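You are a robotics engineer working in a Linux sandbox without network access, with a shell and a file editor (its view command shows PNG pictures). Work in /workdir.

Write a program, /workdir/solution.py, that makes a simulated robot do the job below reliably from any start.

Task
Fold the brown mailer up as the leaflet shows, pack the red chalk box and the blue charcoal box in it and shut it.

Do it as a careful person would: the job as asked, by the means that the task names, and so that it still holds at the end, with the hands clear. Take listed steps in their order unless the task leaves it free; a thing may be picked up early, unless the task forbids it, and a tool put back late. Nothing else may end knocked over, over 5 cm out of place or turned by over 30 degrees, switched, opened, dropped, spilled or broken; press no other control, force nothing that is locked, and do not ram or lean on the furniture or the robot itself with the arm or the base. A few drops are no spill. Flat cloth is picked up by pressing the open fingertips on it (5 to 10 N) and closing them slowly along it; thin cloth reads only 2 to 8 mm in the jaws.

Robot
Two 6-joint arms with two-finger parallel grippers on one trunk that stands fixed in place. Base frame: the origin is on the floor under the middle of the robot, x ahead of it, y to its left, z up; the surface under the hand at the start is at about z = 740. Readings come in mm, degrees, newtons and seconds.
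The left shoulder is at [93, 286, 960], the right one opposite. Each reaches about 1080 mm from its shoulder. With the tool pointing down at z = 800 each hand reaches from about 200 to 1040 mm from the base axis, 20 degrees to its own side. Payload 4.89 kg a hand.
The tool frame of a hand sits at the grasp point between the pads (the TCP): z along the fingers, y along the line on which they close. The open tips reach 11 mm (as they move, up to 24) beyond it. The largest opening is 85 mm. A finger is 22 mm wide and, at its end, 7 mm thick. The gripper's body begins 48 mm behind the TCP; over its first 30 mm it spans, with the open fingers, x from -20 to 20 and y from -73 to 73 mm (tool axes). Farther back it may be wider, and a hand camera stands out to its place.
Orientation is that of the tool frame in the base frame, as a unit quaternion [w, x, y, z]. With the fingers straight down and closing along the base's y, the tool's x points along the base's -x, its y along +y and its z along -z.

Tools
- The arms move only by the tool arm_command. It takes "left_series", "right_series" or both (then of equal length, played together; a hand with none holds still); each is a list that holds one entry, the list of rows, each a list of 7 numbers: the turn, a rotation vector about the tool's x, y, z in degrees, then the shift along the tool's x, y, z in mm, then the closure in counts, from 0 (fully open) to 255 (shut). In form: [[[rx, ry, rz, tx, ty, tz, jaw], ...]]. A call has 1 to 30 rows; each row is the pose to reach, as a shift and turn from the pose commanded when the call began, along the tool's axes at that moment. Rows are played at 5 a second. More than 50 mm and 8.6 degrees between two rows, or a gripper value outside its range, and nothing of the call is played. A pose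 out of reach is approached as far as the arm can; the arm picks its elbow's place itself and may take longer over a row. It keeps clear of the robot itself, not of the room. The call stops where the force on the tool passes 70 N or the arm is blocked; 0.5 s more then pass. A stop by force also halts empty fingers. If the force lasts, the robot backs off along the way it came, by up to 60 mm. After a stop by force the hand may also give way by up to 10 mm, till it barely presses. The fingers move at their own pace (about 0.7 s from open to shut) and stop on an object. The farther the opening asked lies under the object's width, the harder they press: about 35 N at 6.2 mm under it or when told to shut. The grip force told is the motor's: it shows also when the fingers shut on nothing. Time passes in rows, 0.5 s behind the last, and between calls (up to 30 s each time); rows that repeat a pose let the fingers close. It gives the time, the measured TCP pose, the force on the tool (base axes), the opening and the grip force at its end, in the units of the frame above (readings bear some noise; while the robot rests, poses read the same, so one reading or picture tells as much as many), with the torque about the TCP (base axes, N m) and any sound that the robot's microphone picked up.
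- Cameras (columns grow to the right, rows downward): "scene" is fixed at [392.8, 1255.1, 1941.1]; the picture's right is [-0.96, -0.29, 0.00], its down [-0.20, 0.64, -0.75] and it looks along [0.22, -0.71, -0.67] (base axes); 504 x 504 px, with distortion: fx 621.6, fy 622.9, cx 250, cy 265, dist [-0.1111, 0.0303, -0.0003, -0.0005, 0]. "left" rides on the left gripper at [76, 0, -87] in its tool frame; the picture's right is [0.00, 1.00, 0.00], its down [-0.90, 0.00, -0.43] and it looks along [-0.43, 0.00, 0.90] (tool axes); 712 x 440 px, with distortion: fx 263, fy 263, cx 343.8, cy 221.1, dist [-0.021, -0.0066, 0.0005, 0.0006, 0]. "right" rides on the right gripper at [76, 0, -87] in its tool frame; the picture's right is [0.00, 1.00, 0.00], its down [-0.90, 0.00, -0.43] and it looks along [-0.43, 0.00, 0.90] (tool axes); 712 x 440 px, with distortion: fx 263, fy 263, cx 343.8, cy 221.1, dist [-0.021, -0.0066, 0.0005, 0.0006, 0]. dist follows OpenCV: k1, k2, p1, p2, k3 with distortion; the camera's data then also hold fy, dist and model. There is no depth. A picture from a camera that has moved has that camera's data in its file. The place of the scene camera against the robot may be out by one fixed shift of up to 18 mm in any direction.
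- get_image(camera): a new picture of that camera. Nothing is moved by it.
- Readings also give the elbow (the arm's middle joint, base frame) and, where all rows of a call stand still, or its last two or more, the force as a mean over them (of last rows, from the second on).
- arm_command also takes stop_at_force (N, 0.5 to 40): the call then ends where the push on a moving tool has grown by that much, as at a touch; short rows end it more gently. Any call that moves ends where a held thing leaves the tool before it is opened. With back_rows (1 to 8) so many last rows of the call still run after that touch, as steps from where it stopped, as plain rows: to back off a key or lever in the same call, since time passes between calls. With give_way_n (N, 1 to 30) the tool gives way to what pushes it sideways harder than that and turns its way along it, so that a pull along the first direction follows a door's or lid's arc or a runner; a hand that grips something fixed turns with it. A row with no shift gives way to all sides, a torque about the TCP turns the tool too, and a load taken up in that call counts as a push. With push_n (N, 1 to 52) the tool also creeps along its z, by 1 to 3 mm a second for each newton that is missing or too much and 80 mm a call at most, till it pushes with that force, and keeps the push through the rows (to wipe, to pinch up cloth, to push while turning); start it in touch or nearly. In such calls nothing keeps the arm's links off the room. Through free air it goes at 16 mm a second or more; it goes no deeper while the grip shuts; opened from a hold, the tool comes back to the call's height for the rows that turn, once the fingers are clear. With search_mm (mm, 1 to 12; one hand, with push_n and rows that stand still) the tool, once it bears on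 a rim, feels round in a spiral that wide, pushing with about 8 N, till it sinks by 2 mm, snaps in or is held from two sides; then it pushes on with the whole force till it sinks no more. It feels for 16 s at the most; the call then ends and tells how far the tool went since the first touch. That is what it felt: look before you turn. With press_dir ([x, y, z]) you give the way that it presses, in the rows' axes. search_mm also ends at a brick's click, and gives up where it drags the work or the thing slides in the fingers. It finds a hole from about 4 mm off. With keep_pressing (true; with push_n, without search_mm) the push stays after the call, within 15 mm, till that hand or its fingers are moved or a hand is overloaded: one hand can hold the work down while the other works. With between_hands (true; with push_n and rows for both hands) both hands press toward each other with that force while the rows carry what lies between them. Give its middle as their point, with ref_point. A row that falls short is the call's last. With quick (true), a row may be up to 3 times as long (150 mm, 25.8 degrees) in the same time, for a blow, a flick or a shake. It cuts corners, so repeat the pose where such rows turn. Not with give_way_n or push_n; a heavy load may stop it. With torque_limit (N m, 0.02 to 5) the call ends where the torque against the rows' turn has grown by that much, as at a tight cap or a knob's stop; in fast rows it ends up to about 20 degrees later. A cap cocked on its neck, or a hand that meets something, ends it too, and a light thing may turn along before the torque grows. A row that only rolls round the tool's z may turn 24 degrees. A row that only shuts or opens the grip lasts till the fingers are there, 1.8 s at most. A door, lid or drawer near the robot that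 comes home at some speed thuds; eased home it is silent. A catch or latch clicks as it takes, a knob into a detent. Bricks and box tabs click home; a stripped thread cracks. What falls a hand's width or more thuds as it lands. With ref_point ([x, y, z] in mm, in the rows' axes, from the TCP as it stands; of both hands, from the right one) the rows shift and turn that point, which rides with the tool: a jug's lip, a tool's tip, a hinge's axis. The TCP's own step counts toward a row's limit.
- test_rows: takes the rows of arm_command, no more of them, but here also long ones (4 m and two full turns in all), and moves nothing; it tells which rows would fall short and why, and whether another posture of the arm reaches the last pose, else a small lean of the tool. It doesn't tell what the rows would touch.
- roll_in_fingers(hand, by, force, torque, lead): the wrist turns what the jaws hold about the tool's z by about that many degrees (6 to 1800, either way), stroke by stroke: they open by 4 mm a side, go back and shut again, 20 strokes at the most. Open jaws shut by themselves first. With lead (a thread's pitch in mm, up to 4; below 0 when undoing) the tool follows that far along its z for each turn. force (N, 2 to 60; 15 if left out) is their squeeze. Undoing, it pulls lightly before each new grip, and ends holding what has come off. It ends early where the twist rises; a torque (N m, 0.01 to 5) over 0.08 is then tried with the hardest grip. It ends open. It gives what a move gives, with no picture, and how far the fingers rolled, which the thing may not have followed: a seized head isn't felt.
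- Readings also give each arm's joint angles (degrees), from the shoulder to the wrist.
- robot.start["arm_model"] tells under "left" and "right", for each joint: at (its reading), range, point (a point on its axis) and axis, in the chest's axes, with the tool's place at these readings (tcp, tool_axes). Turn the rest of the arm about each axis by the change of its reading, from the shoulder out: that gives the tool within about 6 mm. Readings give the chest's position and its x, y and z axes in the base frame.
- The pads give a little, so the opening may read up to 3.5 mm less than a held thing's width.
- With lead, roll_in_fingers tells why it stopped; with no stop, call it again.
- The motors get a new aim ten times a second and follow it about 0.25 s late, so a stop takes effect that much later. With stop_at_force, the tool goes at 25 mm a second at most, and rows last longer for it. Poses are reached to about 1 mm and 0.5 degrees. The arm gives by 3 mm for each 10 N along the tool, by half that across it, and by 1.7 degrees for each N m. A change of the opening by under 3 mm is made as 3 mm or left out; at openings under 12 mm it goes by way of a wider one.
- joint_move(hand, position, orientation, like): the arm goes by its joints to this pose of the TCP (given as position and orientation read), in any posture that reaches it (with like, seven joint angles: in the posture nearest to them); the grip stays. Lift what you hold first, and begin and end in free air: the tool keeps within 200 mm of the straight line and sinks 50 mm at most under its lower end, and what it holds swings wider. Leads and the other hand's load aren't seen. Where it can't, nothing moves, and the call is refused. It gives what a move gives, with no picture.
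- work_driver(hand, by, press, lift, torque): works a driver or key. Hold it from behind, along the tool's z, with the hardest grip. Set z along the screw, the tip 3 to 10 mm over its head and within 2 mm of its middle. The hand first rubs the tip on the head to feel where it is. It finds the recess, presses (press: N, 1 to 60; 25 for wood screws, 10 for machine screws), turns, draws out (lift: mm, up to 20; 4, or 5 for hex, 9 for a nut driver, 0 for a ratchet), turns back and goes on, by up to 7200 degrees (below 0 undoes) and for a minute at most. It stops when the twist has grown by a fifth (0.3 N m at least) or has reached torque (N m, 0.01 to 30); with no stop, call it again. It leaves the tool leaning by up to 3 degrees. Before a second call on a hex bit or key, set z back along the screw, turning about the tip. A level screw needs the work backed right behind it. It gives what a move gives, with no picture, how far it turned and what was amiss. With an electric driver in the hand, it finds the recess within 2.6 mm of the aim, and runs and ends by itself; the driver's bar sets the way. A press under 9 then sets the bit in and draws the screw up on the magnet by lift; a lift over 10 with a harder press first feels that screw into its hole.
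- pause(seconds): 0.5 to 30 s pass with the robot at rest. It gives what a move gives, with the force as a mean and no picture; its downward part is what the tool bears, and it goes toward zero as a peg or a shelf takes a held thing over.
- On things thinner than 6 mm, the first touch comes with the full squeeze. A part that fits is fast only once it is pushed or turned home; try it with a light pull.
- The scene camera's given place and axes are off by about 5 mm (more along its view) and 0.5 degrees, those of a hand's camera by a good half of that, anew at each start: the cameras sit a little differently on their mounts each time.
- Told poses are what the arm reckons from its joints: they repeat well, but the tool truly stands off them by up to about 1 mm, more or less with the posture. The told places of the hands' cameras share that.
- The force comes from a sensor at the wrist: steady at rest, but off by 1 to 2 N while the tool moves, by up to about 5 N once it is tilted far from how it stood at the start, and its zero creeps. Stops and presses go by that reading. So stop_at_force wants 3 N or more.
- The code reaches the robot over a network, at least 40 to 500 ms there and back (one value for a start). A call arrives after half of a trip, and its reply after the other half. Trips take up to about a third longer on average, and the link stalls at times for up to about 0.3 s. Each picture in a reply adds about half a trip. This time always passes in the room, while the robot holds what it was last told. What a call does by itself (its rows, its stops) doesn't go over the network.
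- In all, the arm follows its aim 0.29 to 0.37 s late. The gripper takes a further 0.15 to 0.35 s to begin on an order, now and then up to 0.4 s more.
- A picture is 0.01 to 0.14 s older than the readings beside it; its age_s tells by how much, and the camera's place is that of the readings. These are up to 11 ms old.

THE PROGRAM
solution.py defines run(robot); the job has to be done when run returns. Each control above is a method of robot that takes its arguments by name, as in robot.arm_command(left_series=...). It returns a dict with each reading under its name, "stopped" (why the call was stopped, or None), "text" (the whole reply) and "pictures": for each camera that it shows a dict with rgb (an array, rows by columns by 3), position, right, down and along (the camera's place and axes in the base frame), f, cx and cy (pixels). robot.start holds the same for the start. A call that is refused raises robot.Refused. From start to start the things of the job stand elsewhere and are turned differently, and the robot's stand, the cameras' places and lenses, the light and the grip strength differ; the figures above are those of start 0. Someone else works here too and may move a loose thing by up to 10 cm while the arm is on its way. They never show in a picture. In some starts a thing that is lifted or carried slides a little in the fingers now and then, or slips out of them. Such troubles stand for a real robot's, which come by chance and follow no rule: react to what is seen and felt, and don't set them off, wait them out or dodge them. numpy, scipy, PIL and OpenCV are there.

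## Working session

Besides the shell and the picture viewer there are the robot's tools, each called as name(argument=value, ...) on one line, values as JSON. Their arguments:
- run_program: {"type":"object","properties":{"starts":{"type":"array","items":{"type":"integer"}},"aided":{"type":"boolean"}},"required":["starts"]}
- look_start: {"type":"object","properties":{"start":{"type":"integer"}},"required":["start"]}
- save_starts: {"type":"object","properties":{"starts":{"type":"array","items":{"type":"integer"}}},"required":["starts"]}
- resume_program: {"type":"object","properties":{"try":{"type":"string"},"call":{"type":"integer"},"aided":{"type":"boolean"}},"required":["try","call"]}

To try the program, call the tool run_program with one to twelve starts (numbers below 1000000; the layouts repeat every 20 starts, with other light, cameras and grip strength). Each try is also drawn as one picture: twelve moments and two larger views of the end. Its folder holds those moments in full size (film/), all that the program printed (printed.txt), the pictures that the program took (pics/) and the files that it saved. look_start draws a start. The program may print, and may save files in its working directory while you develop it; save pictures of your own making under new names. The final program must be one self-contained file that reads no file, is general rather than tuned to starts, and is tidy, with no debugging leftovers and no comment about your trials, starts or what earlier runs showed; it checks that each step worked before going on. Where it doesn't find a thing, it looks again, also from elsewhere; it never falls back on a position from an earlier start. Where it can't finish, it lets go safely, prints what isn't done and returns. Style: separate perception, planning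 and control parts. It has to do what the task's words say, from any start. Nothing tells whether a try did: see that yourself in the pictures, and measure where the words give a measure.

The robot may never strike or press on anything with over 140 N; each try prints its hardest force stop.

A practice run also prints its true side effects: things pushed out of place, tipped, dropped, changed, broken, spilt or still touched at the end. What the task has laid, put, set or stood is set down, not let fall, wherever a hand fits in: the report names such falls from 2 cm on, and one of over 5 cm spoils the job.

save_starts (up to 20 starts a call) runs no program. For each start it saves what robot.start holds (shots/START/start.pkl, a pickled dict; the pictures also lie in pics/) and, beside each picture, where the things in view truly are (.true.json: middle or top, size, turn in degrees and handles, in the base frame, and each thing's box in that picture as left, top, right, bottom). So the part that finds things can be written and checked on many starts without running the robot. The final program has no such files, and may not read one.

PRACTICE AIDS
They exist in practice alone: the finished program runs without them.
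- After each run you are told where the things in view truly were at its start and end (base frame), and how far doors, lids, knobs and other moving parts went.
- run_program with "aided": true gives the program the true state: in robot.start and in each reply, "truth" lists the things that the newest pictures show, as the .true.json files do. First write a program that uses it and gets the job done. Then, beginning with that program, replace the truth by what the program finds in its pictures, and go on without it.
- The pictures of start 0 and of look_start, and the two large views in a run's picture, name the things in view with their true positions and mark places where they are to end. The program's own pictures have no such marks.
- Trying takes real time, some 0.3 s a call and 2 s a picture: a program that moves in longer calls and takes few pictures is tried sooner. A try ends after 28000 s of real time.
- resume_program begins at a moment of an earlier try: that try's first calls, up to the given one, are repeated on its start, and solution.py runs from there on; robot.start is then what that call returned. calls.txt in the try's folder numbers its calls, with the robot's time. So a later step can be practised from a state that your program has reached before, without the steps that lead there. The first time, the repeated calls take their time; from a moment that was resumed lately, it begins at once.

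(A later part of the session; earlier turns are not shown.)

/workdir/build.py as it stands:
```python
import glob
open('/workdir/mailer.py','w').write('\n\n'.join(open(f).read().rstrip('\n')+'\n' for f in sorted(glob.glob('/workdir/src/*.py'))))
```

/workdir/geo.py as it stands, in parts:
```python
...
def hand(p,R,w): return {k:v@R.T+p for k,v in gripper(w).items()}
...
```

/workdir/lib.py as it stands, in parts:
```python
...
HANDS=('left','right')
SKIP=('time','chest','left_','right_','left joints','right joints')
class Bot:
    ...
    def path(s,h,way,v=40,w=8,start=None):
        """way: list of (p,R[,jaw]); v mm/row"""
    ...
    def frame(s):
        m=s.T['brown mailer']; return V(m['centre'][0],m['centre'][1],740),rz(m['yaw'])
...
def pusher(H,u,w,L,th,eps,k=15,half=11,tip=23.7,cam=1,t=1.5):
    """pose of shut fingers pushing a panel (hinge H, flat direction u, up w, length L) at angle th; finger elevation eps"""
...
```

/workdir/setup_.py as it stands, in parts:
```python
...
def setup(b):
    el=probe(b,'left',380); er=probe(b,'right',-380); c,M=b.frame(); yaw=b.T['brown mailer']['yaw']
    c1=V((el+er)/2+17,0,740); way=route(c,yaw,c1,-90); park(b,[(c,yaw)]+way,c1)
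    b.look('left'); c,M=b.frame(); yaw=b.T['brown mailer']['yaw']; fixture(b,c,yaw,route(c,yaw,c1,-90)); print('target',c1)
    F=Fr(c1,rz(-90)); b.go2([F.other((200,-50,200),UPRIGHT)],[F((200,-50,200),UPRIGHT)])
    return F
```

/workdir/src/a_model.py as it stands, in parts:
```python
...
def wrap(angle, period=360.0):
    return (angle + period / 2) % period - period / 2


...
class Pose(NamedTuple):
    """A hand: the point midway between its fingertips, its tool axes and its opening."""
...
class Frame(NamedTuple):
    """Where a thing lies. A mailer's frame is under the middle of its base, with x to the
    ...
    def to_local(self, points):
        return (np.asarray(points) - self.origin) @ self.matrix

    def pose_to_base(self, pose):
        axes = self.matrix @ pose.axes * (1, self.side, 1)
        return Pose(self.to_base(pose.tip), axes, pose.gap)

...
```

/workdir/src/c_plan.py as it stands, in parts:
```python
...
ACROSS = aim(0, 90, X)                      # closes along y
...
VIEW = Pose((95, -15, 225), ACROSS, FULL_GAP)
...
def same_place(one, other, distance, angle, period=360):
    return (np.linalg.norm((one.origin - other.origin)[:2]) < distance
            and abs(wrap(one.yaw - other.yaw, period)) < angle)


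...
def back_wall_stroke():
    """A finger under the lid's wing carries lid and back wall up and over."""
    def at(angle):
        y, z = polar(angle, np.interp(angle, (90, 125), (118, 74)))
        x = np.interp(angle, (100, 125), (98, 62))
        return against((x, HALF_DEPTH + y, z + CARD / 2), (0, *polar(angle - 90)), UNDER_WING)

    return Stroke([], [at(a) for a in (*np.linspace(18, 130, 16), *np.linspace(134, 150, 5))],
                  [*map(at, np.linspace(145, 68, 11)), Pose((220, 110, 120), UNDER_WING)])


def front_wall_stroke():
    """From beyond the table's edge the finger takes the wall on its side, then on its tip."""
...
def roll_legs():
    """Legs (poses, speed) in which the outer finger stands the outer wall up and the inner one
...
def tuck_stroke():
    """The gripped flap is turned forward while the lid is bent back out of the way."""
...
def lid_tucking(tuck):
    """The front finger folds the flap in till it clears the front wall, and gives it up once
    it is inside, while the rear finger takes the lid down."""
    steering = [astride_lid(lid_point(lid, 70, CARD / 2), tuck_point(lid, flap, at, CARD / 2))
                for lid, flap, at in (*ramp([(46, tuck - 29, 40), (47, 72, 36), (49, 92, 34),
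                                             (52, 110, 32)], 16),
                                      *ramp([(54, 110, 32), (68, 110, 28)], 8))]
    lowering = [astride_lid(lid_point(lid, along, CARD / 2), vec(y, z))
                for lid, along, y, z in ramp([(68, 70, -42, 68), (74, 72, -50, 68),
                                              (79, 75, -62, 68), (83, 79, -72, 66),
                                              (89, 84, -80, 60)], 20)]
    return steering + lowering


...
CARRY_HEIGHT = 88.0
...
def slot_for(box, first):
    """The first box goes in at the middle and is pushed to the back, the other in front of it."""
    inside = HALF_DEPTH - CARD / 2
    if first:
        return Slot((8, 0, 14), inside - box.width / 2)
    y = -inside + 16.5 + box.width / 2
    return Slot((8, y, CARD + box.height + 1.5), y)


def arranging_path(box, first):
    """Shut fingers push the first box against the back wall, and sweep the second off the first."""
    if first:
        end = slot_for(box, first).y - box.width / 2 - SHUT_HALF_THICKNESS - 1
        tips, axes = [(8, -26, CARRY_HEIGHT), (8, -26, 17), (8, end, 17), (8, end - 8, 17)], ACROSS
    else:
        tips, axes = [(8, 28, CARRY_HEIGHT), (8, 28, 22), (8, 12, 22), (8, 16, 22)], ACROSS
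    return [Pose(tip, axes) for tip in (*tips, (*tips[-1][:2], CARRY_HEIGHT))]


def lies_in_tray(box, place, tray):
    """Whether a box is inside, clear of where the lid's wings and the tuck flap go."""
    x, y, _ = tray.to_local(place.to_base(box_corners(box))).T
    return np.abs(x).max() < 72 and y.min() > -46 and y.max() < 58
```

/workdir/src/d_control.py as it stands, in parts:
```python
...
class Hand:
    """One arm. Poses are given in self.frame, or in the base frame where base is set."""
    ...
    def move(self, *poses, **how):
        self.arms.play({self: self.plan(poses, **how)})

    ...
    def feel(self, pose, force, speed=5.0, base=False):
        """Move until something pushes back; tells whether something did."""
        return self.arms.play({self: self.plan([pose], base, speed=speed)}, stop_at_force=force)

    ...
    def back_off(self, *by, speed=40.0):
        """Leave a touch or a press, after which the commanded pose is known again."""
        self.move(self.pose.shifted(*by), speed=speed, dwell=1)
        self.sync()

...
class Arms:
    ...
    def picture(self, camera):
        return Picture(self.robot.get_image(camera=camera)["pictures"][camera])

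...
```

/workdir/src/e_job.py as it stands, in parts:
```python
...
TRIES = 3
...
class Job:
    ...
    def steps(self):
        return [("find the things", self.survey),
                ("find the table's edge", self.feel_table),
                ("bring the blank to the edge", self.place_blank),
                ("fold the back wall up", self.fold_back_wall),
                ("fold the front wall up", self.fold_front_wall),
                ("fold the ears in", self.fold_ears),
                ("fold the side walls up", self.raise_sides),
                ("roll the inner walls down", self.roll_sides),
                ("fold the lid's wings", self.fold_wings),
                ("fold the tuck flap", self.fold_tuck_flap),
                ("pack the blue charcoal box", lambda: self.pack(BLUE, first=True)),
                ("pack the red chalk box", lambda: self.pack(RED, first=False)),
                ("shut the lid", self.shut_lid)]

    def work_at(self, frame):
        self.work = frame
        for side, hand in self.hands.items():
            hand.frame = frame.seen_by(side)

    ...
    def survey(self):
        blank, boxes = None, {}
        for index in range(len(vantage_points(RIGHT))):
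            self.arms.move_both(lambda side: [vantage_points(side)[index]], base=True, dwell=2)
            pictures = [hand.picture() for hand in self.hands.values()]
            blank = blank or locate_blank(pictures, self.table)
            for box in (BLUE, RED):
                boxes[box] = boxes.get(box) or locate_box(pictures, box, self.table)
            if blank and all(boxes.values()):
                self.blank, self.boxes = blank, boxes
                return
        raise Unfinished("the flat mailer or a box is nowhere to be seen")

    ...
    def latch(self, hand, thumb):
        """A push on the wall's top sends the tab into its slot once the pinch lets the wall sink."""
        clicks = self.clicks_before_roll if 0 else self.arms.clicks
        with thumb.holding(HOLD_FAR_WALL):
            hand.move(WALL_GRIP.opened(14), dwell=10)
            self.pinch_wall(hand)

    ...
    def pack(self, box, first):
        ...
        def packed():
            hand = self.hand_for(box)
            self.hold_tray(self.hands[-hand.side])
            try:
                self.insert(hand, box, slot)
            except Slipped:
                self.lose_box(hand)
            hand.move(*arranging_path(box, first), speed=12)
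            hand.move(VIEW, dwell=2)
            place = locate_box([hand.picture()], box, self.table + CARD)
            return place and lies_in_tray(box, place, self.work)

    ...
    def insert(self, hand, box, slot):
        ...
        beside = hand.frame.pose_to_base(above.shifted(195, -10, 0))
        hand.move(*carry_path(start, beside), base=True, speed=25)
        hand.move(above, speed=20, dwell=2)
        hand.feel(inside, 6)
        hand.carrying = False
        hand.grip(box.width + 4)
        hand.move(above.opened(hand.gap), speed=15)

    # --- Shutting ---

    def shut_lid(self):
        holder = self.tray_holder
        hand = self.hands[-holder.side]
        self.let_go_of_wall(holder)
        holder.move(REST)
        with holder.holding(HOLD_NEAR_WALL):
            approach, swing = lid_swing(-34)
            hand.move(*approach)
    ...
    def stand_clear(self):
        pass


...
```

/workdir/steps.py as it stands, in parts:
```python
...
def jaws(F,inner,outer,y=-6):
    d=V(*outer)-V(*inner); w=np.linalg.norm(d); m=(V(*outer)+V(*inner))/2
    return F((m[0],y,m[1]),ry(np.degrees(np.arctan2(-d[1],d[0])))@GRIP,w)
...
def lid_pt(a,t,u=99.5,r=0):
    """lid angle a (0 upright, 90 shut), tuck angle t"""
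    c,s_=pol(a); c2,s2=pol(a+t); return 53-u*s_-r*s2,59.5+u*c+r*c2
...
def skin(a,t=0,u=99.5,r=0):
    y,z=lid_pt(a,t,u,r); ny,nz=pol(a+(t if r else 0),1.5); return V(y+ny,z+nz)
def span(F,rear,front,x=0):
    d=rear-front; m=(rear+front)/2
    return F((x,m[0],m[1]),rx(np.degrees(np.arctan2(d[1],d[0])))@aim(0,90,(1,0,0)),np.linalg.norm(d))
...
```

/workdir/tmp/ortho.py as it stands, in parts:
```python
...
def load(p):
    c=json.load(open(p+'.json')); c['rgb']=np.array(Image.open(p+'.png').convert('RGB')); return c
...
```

```bash
cd /workdir && python - <<'E'
p='/workdir/src/c_plan.py'; s=open(p).read()
i=s.index('def arranging_path'); j=s.index('def lies_in_tray')
s=s[:i]+'''def in_tray(y, z):
    return Pose((8, y, z), ACROSS)


'''+s[j:]
open(p,'w').write(s)
p='/workdir/src/e_job.py'; s=open(p).read()
s=s.replace('''            hand.move(*arranging_path(box, first), speed=12)
            hand.move(VIEW, dwell=2)
''','''            else:
                if first:
                    self.push_back(hand)
                self.lay_flat(hand, box, slot)
            hand.move(VIEW, dwell=2)
''')
s=s.replace('''    # --- Shutting ---
''','''    def push_back(self, hand):
        hand.move(in_tray(-26, CARRY_HEIGHT), in_tray(-26, 30), speed=20, dwell=2)
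        hand.move(in_tray(-26, 16), in_tray(-18, 14), speed=5, dwell=1)
        hand.feel(in_tray(16, 14), 5, speed=4)
        hand.back_off(0, -10, 0)
        hand.move(in_tray(0, 40))

    def lay_flat(self, hand, box, slot):
        """Feel the box's top; one that has caught on its neighbour's edge is swept off it."""
        top, y = CARD + box.height, min(slot.y + 8, 18)
        for _ in range(TRIES):
            hand.move(in_tray(y, 60), in_tray(y, 44), speed=20, dwell=3)
            hand.feel(in_tray(y, top - 3), 3, speed=3)
            height = hand.frame.to_local(hand.touch_point)[2]
            hand.back_off(0, 0, 25)
            if height < top + 4:
                break
            hand.move(in_tray(24, 45), in_tray(24, top + 2), in_tray(13, top + 2), speed=5)
        hand.move(in_tray(0, CARRY_HEIGHT))

    # --- Shutting ---
''')
s=s.replace("        clicks = self.clicks_before_roll if 0 else self.arms.clicks\n","")
open(p,'w').write(s)
E
cat > dev.py <<'E'
"""dev wrapper: logging, optional truth stubs"""
import sys,pickle,importlib,traceback,numpy as np
sys.path.insert(0,'/workdir')
import mailer as M
np.set_printoptions(precision=1,suppress=True,linewidth=200)
SHORT={'front wall':'F','back wall':'B','lid':'lid','tuck flap':'tuck'}
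for w,c in(('right','r'),('left','l')):
    SHORT.update({f'{w} front ear':c+'fe',f'{w} back ear':c+'be',f'{w} lid wing':c+'wing',f'{w} outer wall':c+'out',f'{w} wall top':c+'top',f'{w} inner wall':c+'in'})
class Spy:
    def __init__(s,robot,n=0):
        s.r=robot; s.start=robot.start; s.Refused=robot.Refused; s.n=n; s.T={}; s.old={}; s.job=None; s.step=''; s.pics=[]; s.f=open('log.txt','w'); s.pos={}
        s.absorb(robot.start)
    def log(s,*a): print(*a,file=s.f,flush=True)
    def absorb(s,r):
        t=r.get('truth') or []
        if isinstance(t,dict): t=t['things']
        for x in t: s.T[x['name'].replace('brown mailer ','')]=x
    def state(s):
        new={SHORT[n]:round(x['now']) for n,x in s.T.items() if 'now' in x and n in SHORT}
        w=s.job and s.job.work
        for n,k in(('brown mailer','M'),('blue charcoal box','blue'),('red chalk box','red')):
            x=s.T.get(n)
            if x:
                c=np.array(x['centre']); y=x['yaw']
                if w is not None: c=w.to_local(c); y=M.wrap(y-w.yaw)
                new[k]=(*[int(round(v)) for v in c],int(round(y)),x.get('tilt'))
        d=' '.join(f'{k}={v}'.replace(', ',',') for k,v in sorted(new.items()) if s.old.get(k,0)!=v); s.old=new; return d
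    def __getattr__(s,name):
        def call(**kw):
            fr=[f for f in traceback.extract_stack() if f.filename.endswith('mailer.py') and f.name not in('play','send','move','<genexpr>','<lambda>','attempt','<listcomp>','picture','run')]
            tag='.'.join(f.name for f in fr[-2:])
            r=getattr(s.r,name)(**kw); s.n+=1; s.absorb(r)
            hs=[h for h in('left','right') if h+'_series' in kw]
            o=' '.join(f"{h[0]}:F{np.array(r[h+'_ft_force'])} w{r[h+'_width']} g{r[h+'_gripper_force']}" for h in hs)
            ex=[l[:110] for l in r['text'].split('\n') if not l.startswith(('time','chest','left_','right_','left joints','right joints'))] if hs else [str(kw)]
            s.log(f"#{s.n} t{r.get('time')} {tag} {o} | {s.state()}",' '.join(ex)[:300])
            if name=='get_image':
                s.pics.append(dict(n=s.n,cam=kw['camera'],tag=tag,step=s.step,truth=dict(s.T),work=s.job.work and tuple(s.job.work),table=s.job.table,data={k:v for k,v in r['pictures'][kw['camera']].items() if k!='rgb'}))
                pickle.dump(s.pics,open('pics.pkl','wb'))
            return r
        return call
def stubs(spy,which):
    fr=lambda x,z:M.Frame(np.array([*x['centre'][:2],z]),x['yaw'])
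    if 'blank' in which:
        M.locate_blank=lambda pics,z:fr(spy.T['brown mailer'],z)
        M.blank_still_at=lambda pics,f:M.same_place(fr(spy.T['brown mailer'],0),f,8,3)
    if 'box' in which: M.locate_box=lambda pics,box,z,*a,**k:box.name in spy.T and fr(spy.T[box.name],z) or None
    if 'lid' in which: M.lid_is_shut=lambda p,w:spy.T['lid']['now']>85
def run(robot,stub=(),last=None,resume=None,hook=None):
    st=None
    if resume:
        st=pickle.load(open(f'/workdir/runs/{resume[0]}/state.pkl','rb'))[resume[1]]
    spy=Spy(robot,st['n'] if st else 0); stubs(spy,stub)
    job=spy.job=M.Job(spy); states={}; steps=job.steps(); k0=0
    if st:
        k0=resume[1]; job.table=st['table']; job.blank=st['blank']; job.boxes=st['boxes']
        if st['work']: job.work_at(st['work'])
        job.tray_holder=st['holder'] and job.hands[st['holder']]
        for side,(tcp,axes,gap) in st['hands'].items(): h=job.hands[side]; h.tcp,h.axes,h.gap=tcp,axes,gap
        spy.T={**st['T'],**spy.T}
    _s=M.Hand.stroke
    def stroke(h,*a,**k):
        v=_s(h,*a,**k); spy.log(f'   spring {v:.2f}'); return v
    M.Hand.stroke=stroke
    for k,(name,step) in list(enumerate(steps))[k0:last]:
        states[k]=dict(n=spy.n,table=job.table,blank=job.blank,boxes=dict(job.boxes),work=job.work,holder=job.tray_holder and job.tray_holder.side,hands={s:(h.tcp,h.axes,h.gap) for s,h in job.hands.items()},T=dict(spy.T))
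        pickle.dump(states,open('state.pkl','wb'))
        spy.step=name; spy.log(f'== {k} {name} (after call {spy.n})')
        try:
            step()
            if hook: hook(job,k,spy)
        except (M.Unfinished,robot.Refused) as e:
            spy.log('STOPPED',e); print('STOPPED at',k,name,'call',spy.n,str(e)[:300]); job.stand_clear(); break
    spy.old={}; d=spy.state(); spy.log('END',d); print('calls',spy.n,d)
E
cat > solution.py <<'E'
import sys; sys.path.insert(0,'/workdir')
from t import run
E
cat > t.py <<'E'
import dev
def run(robot): dev.run(robot,stub=('blank','box','lid'),last=3)
E
python build.py && python - <<'E'
# compare new plans with the tested ones
import numpy as np, steps as S, mailer as M, lib
print('HOLD',np.abs(S.HOLD-M.HOLD).max(),'PINCH',np.abs(S.GRIP-M.PINCH).max(),'ROD',np.abs(S.ROD-M.ROD).max(),'DOWN',np.abs(lib.DOWN-M.DOWN).max())
c=np.array([612.,0,740]); 
for side in(1,-1):
    F=S.Fr(c,lib.rz(-90),side); G=M.Frame(c,-90.,side)
    p,R,j=F((30,20,50),S.ROD,20); q=G.pose_to_base(M.Pose((30,20,50),M.ROD,20)); print(np.abs(p-q.tcp).max(),np.abs(R-q.axes).max())
F=S.Fr(c,lib.rz(-90),1); G=M.Frame(c,-90.,1)
P=lambda th:lib.pusher(F.pt(50,-51.5,1.5),F.vec(0,-1,0),lib.UP,58,th,45 if th<100 else 45+(th-100)*.5,cam=-1,k=10)
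for th,pose in zip((*np.linspace(-6,130,18),*np.linspace(134,153,5)),M.front_wall_stroke().bend):
    p,R=P(th); q=G.pose_to_base(pose); e=np.abs(p-q.tcp).max(),np.abs(R-q.axes).max()
    if max(e)>.3: print('front',th,e)
p,R,j=S.span(F,S.skin(52,u=70),S.skin(52,110,r=32)); q=G.pose_to_base(M.lid_tucking(79)[15]); print(np.abs(p-q.tcp).max(),np.abs(R-q.axes).max(),j,q.gap)
p,R,j=S.jaws(F,(56,21),(90,16)); q=G.pose_to_base(M.roll_legs()[2][0][1]); print(np.abs(p-q.tcp).max(),np.abs(R-q.axes).max())
y,z=S.lid_pt(-68,140,r=26); p,R,j=F((10,y,z),lib.rx(72)@S.OVER); q=G.pose_to_base(M.tuck_stroke().bend[-1]); print(np.abs(p-q.tcp).max(),np.abs(R-q.axes).max())
E
```

```text
HOLD 0.0 PINCH 0.0 ROD 0.0 DOWN 6.123233995736766e-17
0.0 0.0
0.0 0.0
0.0 3.3306690738754696e-16 142.23618241594932 37.78793919468356
0.0 0.0
0.0 0.0
```

run_program(starts=[0,1,3,4,5,6], aided=true)

```text
start 0: the program ran to its end; ended at 97 s after 50 calls; force stops 0; side effects: none; picture: runs/030_start0/film.png
truly, at the start (base frame, mm): brown mailer middle [731.0, 98.0, 741.0], turned -54.0 degrees; red chalk box middle [733.0, -222.0, 748.0], turned -27.0 degrees; brown mailer inside top [734.0, 101.0, 743.0], turned -54.0 degrees; blue charcoal box middle [741.0, 369.0, 748.0], turned -87.0 degrees; brown mailer right front ear middle [731.0, -35.0, 741.0], turned to -0.0 degrees (shut 90.0, open 0.0); brown mailer left inner wall middle [625.0, 245.0, 741.0], turned to -0.0 degrees (shut 90.0, open 0.0); brown mailer left wall top middle [643.0, 220.0, 741.0], turned to -0.0 degrees (shut 90.0, open 0.0); brown mailer front wall middle [666.0, 51.0, 741.0], turned to 0.0 degrees (shut 90.0, open 0.0); brown mailer left back ear middle [732.0, 232.0, 741.0],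 turned to 0.0 degrees (shut 90.0, open 0.0); brown mailer left outer wall middle [662.0, 193.0, 741.0], turned to -0.0 degrees (shut 90.0, open 0.0); brown mailer right wall top middle [819.0, -23.0, 741.0], turned to -0.0 degrees (shut 90.0, open 0.0); brown mailer right inner wall middle [838.0, -48.0, 741.0], turned to -0.0 degrees (shut 90.0, open 0.0); brown mailer right outer wall middle [800.0, 3.0, 741.0], turned to -0.0 degrees (shut 90.0, open 0.0); brown mailer left lid wing middle [803.0, 272.0, 741.0], turned to 0.0 degrees (shut 90.0, open 0.0); brown mailer left front ear middle [604.0, 139.0, 741.0], turned to -0.0 degrees (shut 90.0, open 0.0)
truly, at the end (base frame, mm): brown mailer middle [614.0, 0.0, 742.0], turned -89.0 degrees; red chalk box middle [698.0, -370.0, 748.0], turned 0.0 degrees; brown mailer inside top [618.0, 0.0, 743.0], turned -89.0 degrees; blue charcoal box middle [697.0, 361.0, 748.0], turned 0.0 degrees; brown mailer right inner wall middle [617.0, -181.0, 742.0], turned to 0.0 degrees (shut 90.0, open 0.0); brown mailer left inner wall middle [610.0, 182.0, 742.0], turned to 0.0 degrees (shut 90.0, open 0.0); brown mailer right wall top middle [617.0, -150.0, 742.0], turned to 0.0 degrees (shut 90.0, open 0.0); brown mailer left wall top middle [611.0, 150.0, 742.0], turned to 0.0 degrees (shut 90.0, open 0.0); brown mailer right outer wall middle [616.0, -117.0, 742.0], turned to 0.1 degrees (shut 90.0, open 0.0); brown mailer left outer wall middle [611.0, 118.0, 742.0], turned to -0.0 degrees (shut 90.0, open 0.0); brown mailer left back ear middle [691.0, 109.0, 742.0], turned to 0.0 degrees (shut 90.0, open 0.0); brown mailer right back ear middle [695.0, -106.0, 742.0], turned to 0.1 degrees (shut 90.0, open 0.0);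 brown mailer right front ear middle [537.0, -109.0, 741.0], turned to -0.7 degrees (shut 90.0, open 0.0); brown mailer left front ear middle [532.0, 106.0, 741.0], turned to 0.0 degrees (shut 90.0, open 0.0); brown mailer left lid wing middle [771.0, 101.0, 742.0], turned to 0.0 degrees (shut 90.0, open 0.0); brown mailer right lid wing middle [775.0, -95.0, 742.0], turned to 0.1 degrees (shut 90.0, open 0.0)
truly, parts that move: brown mailer right front ear turns from 90 (shut) to 0 (open) degrees: -0 at the start, -0.7 to -0 on the way, -0.7 at the end; brown mailer left inner wall turns from 90 (shut) to 0 (open) degrees: -0 at the start, -0 to -0 on the way, 0 at the end; brown mailer left wall top turns from 90 (shut) to 0 (open) degrees: -0 at the start, -0 to -0 on the way, 0 at the end; brown mailer front wall turns from 90 (shut) to 0 (open) degrees: 0 at the start, -0.1 to 0 on the way, -0.1 at the end; brown mailer left back ear turns from 90 (shut) to 0 (open) degrees: 0 at the start, 0 to 0 on the way, 0 at the end; brown mailer left outer wall turns from 90 (shut) to 0 (open) degrees: -0 at the start, -0 to -0 on the way, -0 at the end; brown mailer right wall top turns from 90 (shut) to 0 (open) degrees: -0 at the start, -0 to -0 on the way, 0 at the end; brown mailer right inner wall turns from 90 (shut) to 0 (open) degrees: -0 at the start, -0 to -0 on the way, 0 at the end
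calls 50 M=(0,2,2,1,0) blue=(-361,85,8,90,0) red=(370,86,8,90,0) rfe=-1

start 1: the program ran to its end; ended at 105 s after 42 calls; force stops 0; side effects: none; picture: runs/030_start1/film.png
truly, at the start (base frame, mm): brown mailer middle [764.0, -29.0, 741.0], turned 2.0 degrees; red chalk box middle [774.0, -286.0, 748.0], turned -113.0 degrees; brown mailer inside top [764.0, -25.0, 743.0], turned 2.0 degrees; blue charcoal box middle [804.0, 297.0, 748.0], turned 180.0 degrees; brown mailer left lid wing middle [661.0, 127.0, 741.0], turned to 0.0 degrees (shut 90.0, open 0.0); brown mailer left back ear middle [654.0, 46.0, 741.0], turned to 0.0 degrees (shut 90.0, open 0.0); brown mailer left front ear middle [659.0, -112.0, 741.0], turned to -0.0 degrees (shut 90.0, open 0.0); brown mailer left inner wall middle [583.0, -35.0, 741.0], turned to -0.0 degrees (shut 90.0, open 0.0); brown mailer left wall top middle [614.0, -34.0, 741.0], turned to -0.0 degrees (shut 90.0, open 0.0); brown mailer tuck flap middle [757.0, 205.0, 741.0], turned to -0.0 degrees (shut 90.0, open 0.0); brown mailer lid middle [759.0, 130.0, 741.0], turned to -0.0 degrees (shut 90.0, open 0.0); brown mailer left outer wall middle [647.0, -33.0, 741.0], turned to -0.0 degrees (shut 90.0, open 0.0); brown mailer back wall middle [762.0, 51.0, 741.0], turned to -0.0 degrees (shut 90.0, open 0.0); brown mailer front wall middle [767.0, -109.0, 741.0], turned to 0.0 degrees (shut 90.0, open 0.0)
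truly, at the end (base frame, mm): brown mailer middle [611.0, 0.0, 742.0], turned -89.0 degrees; red chalk box middle [698.0, -371.0, 748.0], turned 180.0 degrees; brown mailer inside top [615.0, 0.0, 743.0], turned -89.0 degrees; blue charcoal box middle [804.0, 297.0, 748.0], turned 180.0 degrees; brown mailer left inner wall middle [609.0, 181.0, 742.0], turned to 0.0 degrees (shut 90.0, open 0.0); brown mailer left wall top middle [610.0, 150.0, 742.0], turned to 0.0 degrees (shut 90.0, open 0.0); brown mailer right inner wall middle [613.0, -181.0, 742.0], turned to 0.0 degrees (shut 90.0, open 0.0); brown mailer right wall top middle [613.0, -150.0, 742.0], turned to 0.1 degrees (shut 90.0, open 0.0); brown mailer left outer wall middle [610.0, 117.0, 742.0], turned to -0.0 degrees (shut 90.0, open 0.0); brown mailer left back ear middle [689.0, 108.0, 742.0], turned to 0.0 degrees (shut 90.0, open 0.0); brown mailer right outer wall middle [612.0, -118.0, 742.0], turned to 0.0 degrees (shut 90.0, open 0.0); brown mailer right back ear middle [691.0, -107.0, 742.0], turned to 0.0 degrees (shut 90.0, open 0.0); brown mailer left front ear middle [531.0, 107.0, 741.0], turned to 0.0 degrees (shut 90.0, open 0.0); brown mailer right front ear middle [533.0, -108.0, 741.0], turned to -0.3 degrees (shut 90.0, open 0.0); brown mailer left lid wing middle [770.0, 100.0, 742.0], turned to 0.0 degrees (shut 90.0, open 0.0); brown mailer right lid wing middle [772.0, -97.0, 742.0], turned to 0.0 degrees (shut 90.0, open 0.0)
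truly, parts that move: brown mailer left lid wing turns from 90 (shut) to 0 (open) degrees: 0 at the start, 0 to 0 on the way, 0 at the end; brown mailer left back ear turns from 90 (shut) to 0 (open) degrees: 0 at the start, 0 to 0.1 on the way, 0 at the end; brown mailer left front ear turns from 90 (shut) to 0 (open) degrees: -0 at the start, -0 to -0 on the way, 0 at the end; brown mailer left inner wall turns from 90 (shut) to 0 (open) degrees: -0 at the start, -0 to -0 on the way, 0 at the end; brown mailer left wall top turns from 90 (shut) to 0 (open) degrees: -0 at the start, -0 to -0 on the way, 0 at the end; brown mailer tuck flap turns from 90 (shut) to 0 (open) degrees: -0 at the start, -0 to -0 on the way, -0 at the end; brown mailer lid turns from 90 (shut) to 0 (open) degrees: -0 at the start, -0 to -0 on the way, -0 at the end; brown mailer left outer wall turns from 90 (shut) to 0 (open) degrees: -0 at the start, -0 to -0 on the way, -0 at the end
calls 42 M=(0,-1,2,1,0) blue=(-297,192,8,-90,0) red=(371,86,8,-90,0)

start 3: the program ran to its end; ended at 73 s after 41 calls; force stops 0; side effects: none; picture: runs/030_start3/film.png
truly, at the start (base frame, mm): brown mailer middle [742.0, -72.0, 741.0], turned -116.0 degrees; red chalk box middle [788.0, -306.0, 748.0], turned 3.0 degrees; brown mailer inside top [746.0, -74.0, 743.0], turned -116.0 degrees; blue charcoal box middle [840.0, 301.0, 748.0], turned 121.0 degrees; brown mailer left front ear middle [718.0, 59.0, 741.0], turned to -0.0 degrees (shut 90.0, open 0.0); brown mailer right inner wall middle [663.0, -235.0, 741.0], turned to -0.0 degrees (shut 90.0, open 0.0); brown mailer right wall top middle [677.0, -207.0, 741.0], turned to -0.0 degrees (shut 90.0, open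 0.0); brown mailer front wall middle [670.0, -37.0, 741.0], turned to 0.0 degrees (shut 90.0, open 0.0); brown mailer right front ear middle [624.0, -134.0, 741.0], turned to -0.0 degrees (shut 90.0, open 0.0); brown mailer left wall top middle [808.0, 63.0, 741.0], turned to -0.0 degrees (shut 90.0, open 0.0); brown mailer left inner wall middle [822.0, 91.0, 741.0], turned to -0.0 degrees (shut 90.0, open 0.0); brown mailer right outer wall middle [691.0, -178.0, 741.0], turned to -0.0 degrees (shut 90.0, open 0.0); brown mailer left outer wall middle [794.0, 34.0, 741.0], turned to -0.0 degrees (shut 90.0, open 0.0); brown mailer right back ear middle [767.0, -203.0, 741.0], turned to 0.0 degrees (shut 90.0, open 0.0); brown mailer left back ear middle [861.0, -10.0, 741.0], turned to 0.0 degrees (shut 90.0, open 0.0)
truly, at the end (base frame, mm): brown mailer middle [612.0, 0.0, 742.0], turned -91.0 degrees; red chalk box middle [698.0, -370.0, 748.0], turned 0.0 degrees; brown mailer inside top [616.0, 0.0, 743.0], turned -91.0 degrees; blue charcoal box middle [840.0, 301.0, 748.0], turned 121.0 degrees; brown mailer left inner wall middle [615.0, 181.0, 742.0], turned to 0.0 degrees (shut 90.0, open 0.0); brown mailer right inner wall middle [610.0, -181.0, 742.0], turned to 0.0 degrees (shut 90.0, open 0.0); brown mailer left wall top middle [614.0, 150.0, 742.0], turned to 0.0 degrees (shut 90.0, open 0.0); brown mailer right wall top middle [611.0, -150.0, 742.0], turned to 0.0 degrees (shut 90.0, open 0.0); brown mailer left outer wall middle [614.0, 117.0, 742.0], turned to 0.0 degrees (shut 90.0, open 0.0); brown mailer right outer wall middle [611.0, -118.0, 742.0], turned to -0.0 degrees (shut 90.0, open 0.0); brown mailer left back ear middle [693.0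, 106.0, 742.0], turned to 0.1 degrees (shut 90.0, open 0.0); brown mailer right back ear middle [690.0, -108.0, 742.0], turned to 0.0 degrees (shut 90.0, open 0.0); brown mailer left front ear middle [535.0, 108.0, 741.0], turned to -0.4 degrees (shut 90.0, open 0.0); brown mailer right front ear middle [532.0, -107.0, 741.0], turned to 0.0 degrees (shut 90.0, open 0.0); brown mailer right lid wing middle [771.0, -100.0, 742.0], turned to 0.0 degrees (shut 90.0, open 0.0); brown mailer left lid wing middle [773.0, 96.0, 742.0], turned to 0.1 degrees (shut 90.0, open 0.0)
truly, parts that move: brown mailer left front ear turns from 90 (shut) to 0 (open) degrees: -0 at the start, -0.4 to -0 on the way, -0.4 at the end; brown mailer right inner wall turns from 90 (shut) to 0 (open) degrees: -0 at the start, -0 to -0 on the way, 0 at the end; brown mailer right wall top turns from 90 (shut) to 0 (open) degrees: -0 at the start, -0 to -0 on the way, 0 at the end; brown mailer front wall turns from 90 (shut) to 0 (open) degrees: 0 at the start, 0 to 0 on the way, -0 at the end; brown mailer right front ear turns from 90 (shut) to 0 (open) degrees: -0 at the start, -0 to -0 on the way, 0 at the end; brown mailer left wall top turns from 90 (shut) to 0 (open) degrees: -0 at the start, -0 to -0 on the way, 0 at the end; brown mailer left inner wall turns from 90 (shut) to 0 (open) degrees: -0 at the start, -0 to -0 on the way, 0 at the end; brown mailer right outer wall turns from 90 (shut) to 0 (open) degrees: -0 at the start, -0 to -0 on the way, -0 at the end
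calls 41 M=(0,0,2,-1,0) blue=(-301,228,8,-149,0) red=(370,86,8,90,0)

start 4: the program ran to its end; ended at 118 s after 65 calls; force stops 0; side effects: none; picture: runs/030_start4/film.png
truly, at the start (base frame, mm): brown mailer middle [742.0, 54.0, 741.0], turned -103.0 degrees; red chalk box middle [777.0, -254.0, 748.0], turned 103.0 degrees; brown mailer inside top [746.0, 53.0, 743.0], turned -103.0 degrees; blue charcoal box middle [825.0, 327.0, 748.0], turned -97.0 degrees; brown mailer left front ear middle [690.0, 177.0, 741.0], turned to -0.0 degrees (shut 90.0, open 0.0); brown mailer left inner wall middle [784.0, 231.0, 741.0], turned to -0.0 degrees (shut 90.0, open 0.0); brown mailer left wall top middle [776.0, 200.0, 741.0], turned to -0.0 degrees (shut 90.0, open 0.0); brown mailer left outer wall middle [769.0, 168.0, 741.0], turned to -0.0 degrees (shut 90.0, open 0.0); brown mailer front wall middle [664.0, 73.0, 741.0], turned to 0.0 degrees (shut 90.0, open 0.0); brown mailer left back ear middle [844.0, 140.0, 741.0], turned to 0.0 degrees (shut 90.0, open 0.0)
truly, at the end (base frame, mm): brown mailer middle [671.0, -4.0, 742.0], turned -90.0 degrees; red chalk box middle [746.0, -369.0, 748.0], turned 0.0 degrees; brown mailer inside top [675.0, -4.0, 743.0], turned -90.0 degrees; blue charcoal box middle [825.0, 327.0, 748.0], turned -97.0 degrees; brown mailer left inner wall middle [672.0, 177.0, 742.0], turned to -0.0 degrees (shut 90.0, open 0.0); brown mailer right inner wall middle [670.0, -185.0, 742.0], turned to 0.1 degrees (shut 90.0, open 0.0); brown mailer left wall top middle [672.0, 146.0, 742.0], turned to 0.1 degrees (shut 90.0, open 0.0); brown mailer right wall top middle [671.0, -154.0, 742.0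], turned to 0.0 degrees (shut 90.0, open 0.0); brown mailer right outer wall middle [671.0, -121.0, 742.0], turned to -0.0 degrees (shut 90.0, open 0.0); brown mailer left outer wall middle [672.0, 114.0, 742.0], turned to 0.0 degrees (shut 90.0, open 0.0); brown mailer right front ear middle [592.0, -111.0, 741.0], turned to 0.0 degrees (shut 90.0, open 0.0); brown mailer left front ear middle [593.0, 104.0, 741.0], turned to -0.7 degrees (shut 90.0, open 0.0); brown mailer right back ear middle [750.0, -112.0, 742.0], turned to 0.1 degrees (shut 90.0, open 0.0); brown mailer left back ear middle [751.0, 103.0, 742.0], turned to 0.0 degrees (shut 90.0, open 0.0); brown mailer front wall middle [591.0, -3.0, 741.0], turned to -0.0 degrees (shut 90.0, open 0.0); brown mailer right lid wing middle [831.0, -103.0, 742.0], turned to 0.0 degrees (shut 90.0, open 0.0)
truly, parts that move: brown mailer left front ear turns from 90 (shut) to 0 (open) degrees: -0 at the start, -0.7 to 0.2 on the way, -0.7 at the end; brown mailer left inner wall turns from 90 (shut) to 0 (open) degrees: -0 at the start, -0 to -0 on the way, -0 at the end; brown mailer left wall top turns from 90 (shut) to 0 (open) degrees: -0 at the start, -0 to 0.1 on the way, 0.1 at the end; brown mailer left outer wall turns from 90 (shut) to 0 (open) degrees: -0 at the start, -0 to -0 on the way, 0 at the end; brown mailer front wall turns from 90 (shut) to 0 (open) degrees: 0 at the start, 0 to 0 on the way, -0 at the end; brown mailer left back ear turns from 90 (shut) to 0 (open) degrees: 0 at the start, 0 to 0 on the way, 0 at the end; brown mailer right inner wall turns from 90 (shut) to 0 (open) degrees: -0 at the start, -0 to 0.1 on the way, 0.1 at the end; brown mailer right wall top turns from 90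 (shut) to 0 (open) degrees: -0 at the start, -0 to -0 on the way, 0 at the end
calls 65 M=(4,9,2,0,0) blue=(-327,163,8,-7,0) lfe=-1 red=(369,84,8,90,0)

start 5: the program ran to its end; ended at 84 s after 42 calls; force stops 0; side effects: none; picture: runs/030_start5/film.png
truly, at the start (base frame, mm): brown mailer middle [748.0, 190.0, 741.0], turned -126.0 degrees; red chalk box middle [852.0, -102.0, 748.0], turned -128.0 degrees; brown mailer inside top [752.0, 188.0, 743.0], turned -126.0 degrees; blue charcoal box middle [719.0, 442.0, 748.0], turned 44.0 degrees; brown mailer right inner wall middle [643.0, 43.0, 741.0], turned to -0.0 degrees (shut 90.0, open 0.0); brown mailer right wall top middle [661.0, 68.0, 741.0], turned to -0.0 degrees (shut 90.0, open 0.0); brown mailer left front ear middle [746.0, 324.0, 741.0], turned to -0.0 degrees (shut 90.0, open 0.0); brown mailer right outer wall middle [680.0, 95.0, 741.0], turned to -0.0 degrees (shut 90.0, open 0.0); brown mailer right front ear middle [621.0, 149.0, 741.0], turned to -0.0 degrees (shut 90.0, open 0.0); brown mailer right back ear middle [750.0, 57.0, 741.0], turned to 0.0 degrees (shut 90.0, open 0.0); brown mailer front wall middle [683.0, 237.0, 741.0], turned to 0.0 degrees (shut 90.0, open 0.0); brown mailer left wall top middle [835.0, 312.0, 741.0], turned to -0.0 degrees (shut 90.0, open 0.0); brown mailer left inner wall middle [854.0, 338.0, 741.0], turned to -0.0 degrees (shut 90.0, open 0.0); brown mailer right lid wing middle [821.0, 18.0, 741.0], turned to 0.0 degrees (shut 90.0, open 0.0); brown mailer left outer wall middle [817.0, 286.0, 741.0], turned to -0.0 degrees (shut 90.0, open 0.0)
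truly, at the end (base frame, mm): brown mailer middle [613.0, 1.0, 742.0], turned -91.0 degrees; red chalk box middle [696.0, -370.0, 748.0], turned 180.0 degrees; brown mailer inside top [617.0, 0.0, 743.0], turned -91.0 degrees; blue charcoal box middle [719.0, 442.0, 748.0], turned 44.0 degrees; brown mailer left inner wall middle [617.0, 182.0, 742.0], turned to 0.0 degrees (shut 90.0, open 0.0); brown mailer right inner wall middle [609.0, -181.0, 742.0], turned to 0.0 degrees (shut 90.0, open 0.0); brown mailer left wall top middle [617.0, 150.0, 742.0], turned to 0.2 degrees (shut 90.0, open 0.0); brown mailer right wall top middle [610.0, -149.0, 742.0], turned to 0.0 degrees (shut 90.0, open 0.0); brown mailer left outer wall middle [616.0, 118.0, 742.0], turned to 0.1 degrees (shut 90.0, open 0.0); brown mailer right outer wall middle [611.0, -117.0, 742.0], turned to -0.0 degrees (shut 90.0, open 0.0); brown mailer right back ear middle [690.0, -109.0, 742.0], turned to 0.2 degrees (shut 90.0, open 0.0); brown mailer left back ear middle [695.0, 106.0, 742.0], turned to 0.1 degrees (shut 90.0, open 0.0); brown mailer left front ear middle [537.0, 110.0, 742.0], turned to 0.1 degrees (shut 90.0, open 0.0); brown mailer right front ear middle [532.0, -105.0, 741.0], turned to 0.0 degrees (shut 90.0, open 0.0); brown mailer right lid wing middle [771.0, -101.0, 742.0], turned to 0.0 degrees (shut 90.0, open 0.0); brown mailer left lid wing middle [775.0, 95.0, 742.0], turned to 0.1 degrees (shut 90.0, open 0.0)
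truly, parts that move: brown mailer right inner wall turns from 90 (shut) to 0 (open) degrees: -0 at the start, -0 to -0 on the way, 0 at the end; brown mailer right wall top turns from 90 (shut) to 0 (open) degrees: -0 at the start, -0 to -0 on the way, 0 at the end; brown mailer left front ear turns from 90 (shut) to 0 (open) degrees: -0 at the start, -0 to 0.1 on the way, 0.1 at the end; brown mailer right outer wall turns from 90 (shut) to 0 (open) degrees: -0 at the start, -0 to -0 on the way, -0 at the end; brown mailer right front ear turns from 90 (shut) to 0 (open) degrees: -0 at the start, -0 to -0 on the way, 0 at the end; brown mailer right back ear turns from 90 (shut) to 0 (open) degrees: 0 at the start, 0 to 0.2 on the way, 0.2 at the end; brown mailer front wall turns from 90 (shut) to 0 (open) degrees: 0 at the start, 0 to 0 on the way, -0 at the end; brown mailer left wall top turns from 90 (shut) to 0 (open) degrees: -0 at the start, -0 to 0.2 on the way, 0.2 at the end
calls 42 M=(-1,1,2,-1,0) blue=(-442,107,8,134,0) red=(370,85,8,-90,0)

start 6: the program ran to its end; ended at 84 s after 42 calls; force stops 0; side effects: none; picture: runs/030_start6/film.png
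truly, at the start (base frame, mm): brown mailer middle [744.0, 221.0, 741.0], turned -67.0 degrees; red chalk box middle [849.0, -151.0, 748.0], turned -15.0 degrees; brown mailer inside top [748.0, 223.0, 743.0], turned -67.0 degrees; blue charcoal box middle [849.0, 488.0, 748.0], turned -9.0 degrees; brown mailer left inner wall middle [672.0, 388.0, 741.0], turned to -0.0 degrees (shut 90.0, open 0.0); brown mailer left front ear middle [629.0, 288.0, 741.0], turned to -0.0 degrees (shut 90.0, open 0.0); brown mailer left wall top middle [684.0, 359.0, 741.0], turned to -0.0 degrees (shut 90.0, open 0.0); brown mailer left outer wall middle [697.0, 329.0, 741.0], turned to -0.0 degrees (shut 90.0, open 0.0); brown mailer left back ear middle [774.0, 351.0, 741.0], turned to 0.0 degrees (shut 90.0, open 0.0); brown mailer front wall middle [670.0, 189.0, 741.0], turned to 0.0 degrees (shut 90.0, open 0.0); brown mailer right front ear middle [714.0, 91.0, 741.0], turned to -0.0 degrees (shut 90.0, open 0.0); brown mailer back wall middle [818.0, 253.0, 741.0], turned to -0.0 degrees (shut 90.0, open 0.0); brown mailer left lid wing middle [851.0, 375.0, 741.0], turned to 0.0 degrees (shut 90.0, open 0.0); brown mailer right inner wall middle [816.0, 55.0, 741.0], turned to -0.0 degrees (shut 90.0, open 0.0); brown mailer right wall top middle [803.0, 84.0, 741.0], turned to -0.0 degrees (shut 90.0, open 0.0); brown mailer right outer wall middle [791.0, 114.0, 741.0], turned to -0.0 degrees (shut 90.0, open 0.0)
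truly, at the end (base frame, mm): brown mailer middle [615.0, 0.0, 742.0], turned -89.0 degrees; red chalk box middle [698.0, -369.0, 748.0], turned 0.0 degrees; brown mailer inside top [619.0, 0.0, 743.0], turned -89.0 degrees; blue charcoal box middle [849.0, 488.0, 748.0], turned -9.0 degrees; brown mailer left inner wall middle [611.0, 182.0, 742.0], turned to 0.0 degrees (shut 90.0, open 0.0); brown mailer right inner wall middle [618.0, -181.0, 742.0], turned to 0.0 degrees (shut 90.0, open 0.0); brown mailer left wall top middle [612.0, 150.0, 742.0], turned to 0.0 degrees (shut 90.0, open 0.0); brown mailer right wall top middle [618.0, -150.0, 742.0], turned to 0.0 degrees (shut 90.0, open 0.0); brown mailer left outer wall middle [613.0, 118.0, 742.0], turned to -0.0 degrees (shut 90.0, open 0.0); brown mailer right outer wall middle [617.0, -117.0, 742.0], turned to 0.1 degrees (shut 90.0, open 0.0); brown mailer left back ear middle [692.0, 109.0, 742.0], turned to 0.1 degrees (shut 90.0, open 0.0); brown mailer right back ear middle [696.0, -106.0, 742.0], turned to 0.1 degrees (shut 90.0, open 0.0); brown mailer right front ear middle [538.0, -109.0, 741.0], turned to -0.2 degrees (shut 90.0, open 0.0); brown mailer left front ear middle [534.0, 106.0, 741.0], turned to 0.0 degrees (shut 90.0, open 0.0); brown mailer left lid wing middle [773.0, 101.0, 742.0], turned to 0.0 degrees (shut 90.0, open 0.0); brown mailer right lid wing middle [776.0, -95.0, 742.0], turned to 0.1 degrees (shut 90.0, open 0.0)
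truly, parts that move: brown mailer left inner wall turns from 90 (shut) to 0 (open) degrees: -0 at the start, -0 to -0 on the way, 0 at the end; brown mailer left front ear turns from 90 (shut) to 0 (open) degrees: -0 at the start, -0 to -0 on the way, 0 at the end; brown mailer left wall top turns from 90 (shut) to 0 (open) degrees: -0 at the start, -0 to -0 on the way, 0 at the end; brown mailer left outer wall turns from 90 (shut) to 0 (open) degrees: -0 at the start, -0 to -0 on the way, -0 at the end; brown mailer left back ear turns from 90 (shut) to 0 (open) degrees: 0 at the start, 0 to 0.1 on the way, 0.1 at the end; brown mailer front wall turns from 90 (shut) to 0 (open) degrees: 0 at the start, -0.1 to 0 on the way, -0.1 at the end; brown mailer right front ear turns from 90 (shut) to 0 (open) degrees: -0 at the start, -0.2 to -0 on the way, -0.2 at the end; brown mailer back wall turns from 90 (shut) to 0 (open) degrees: -0 at the start, -0 to -0 on the way, -0 at the end
calls 42 M=(0,3,2,1,0) blue=(-488,237,8,81,0) red=(369,87,8,90,0)
```

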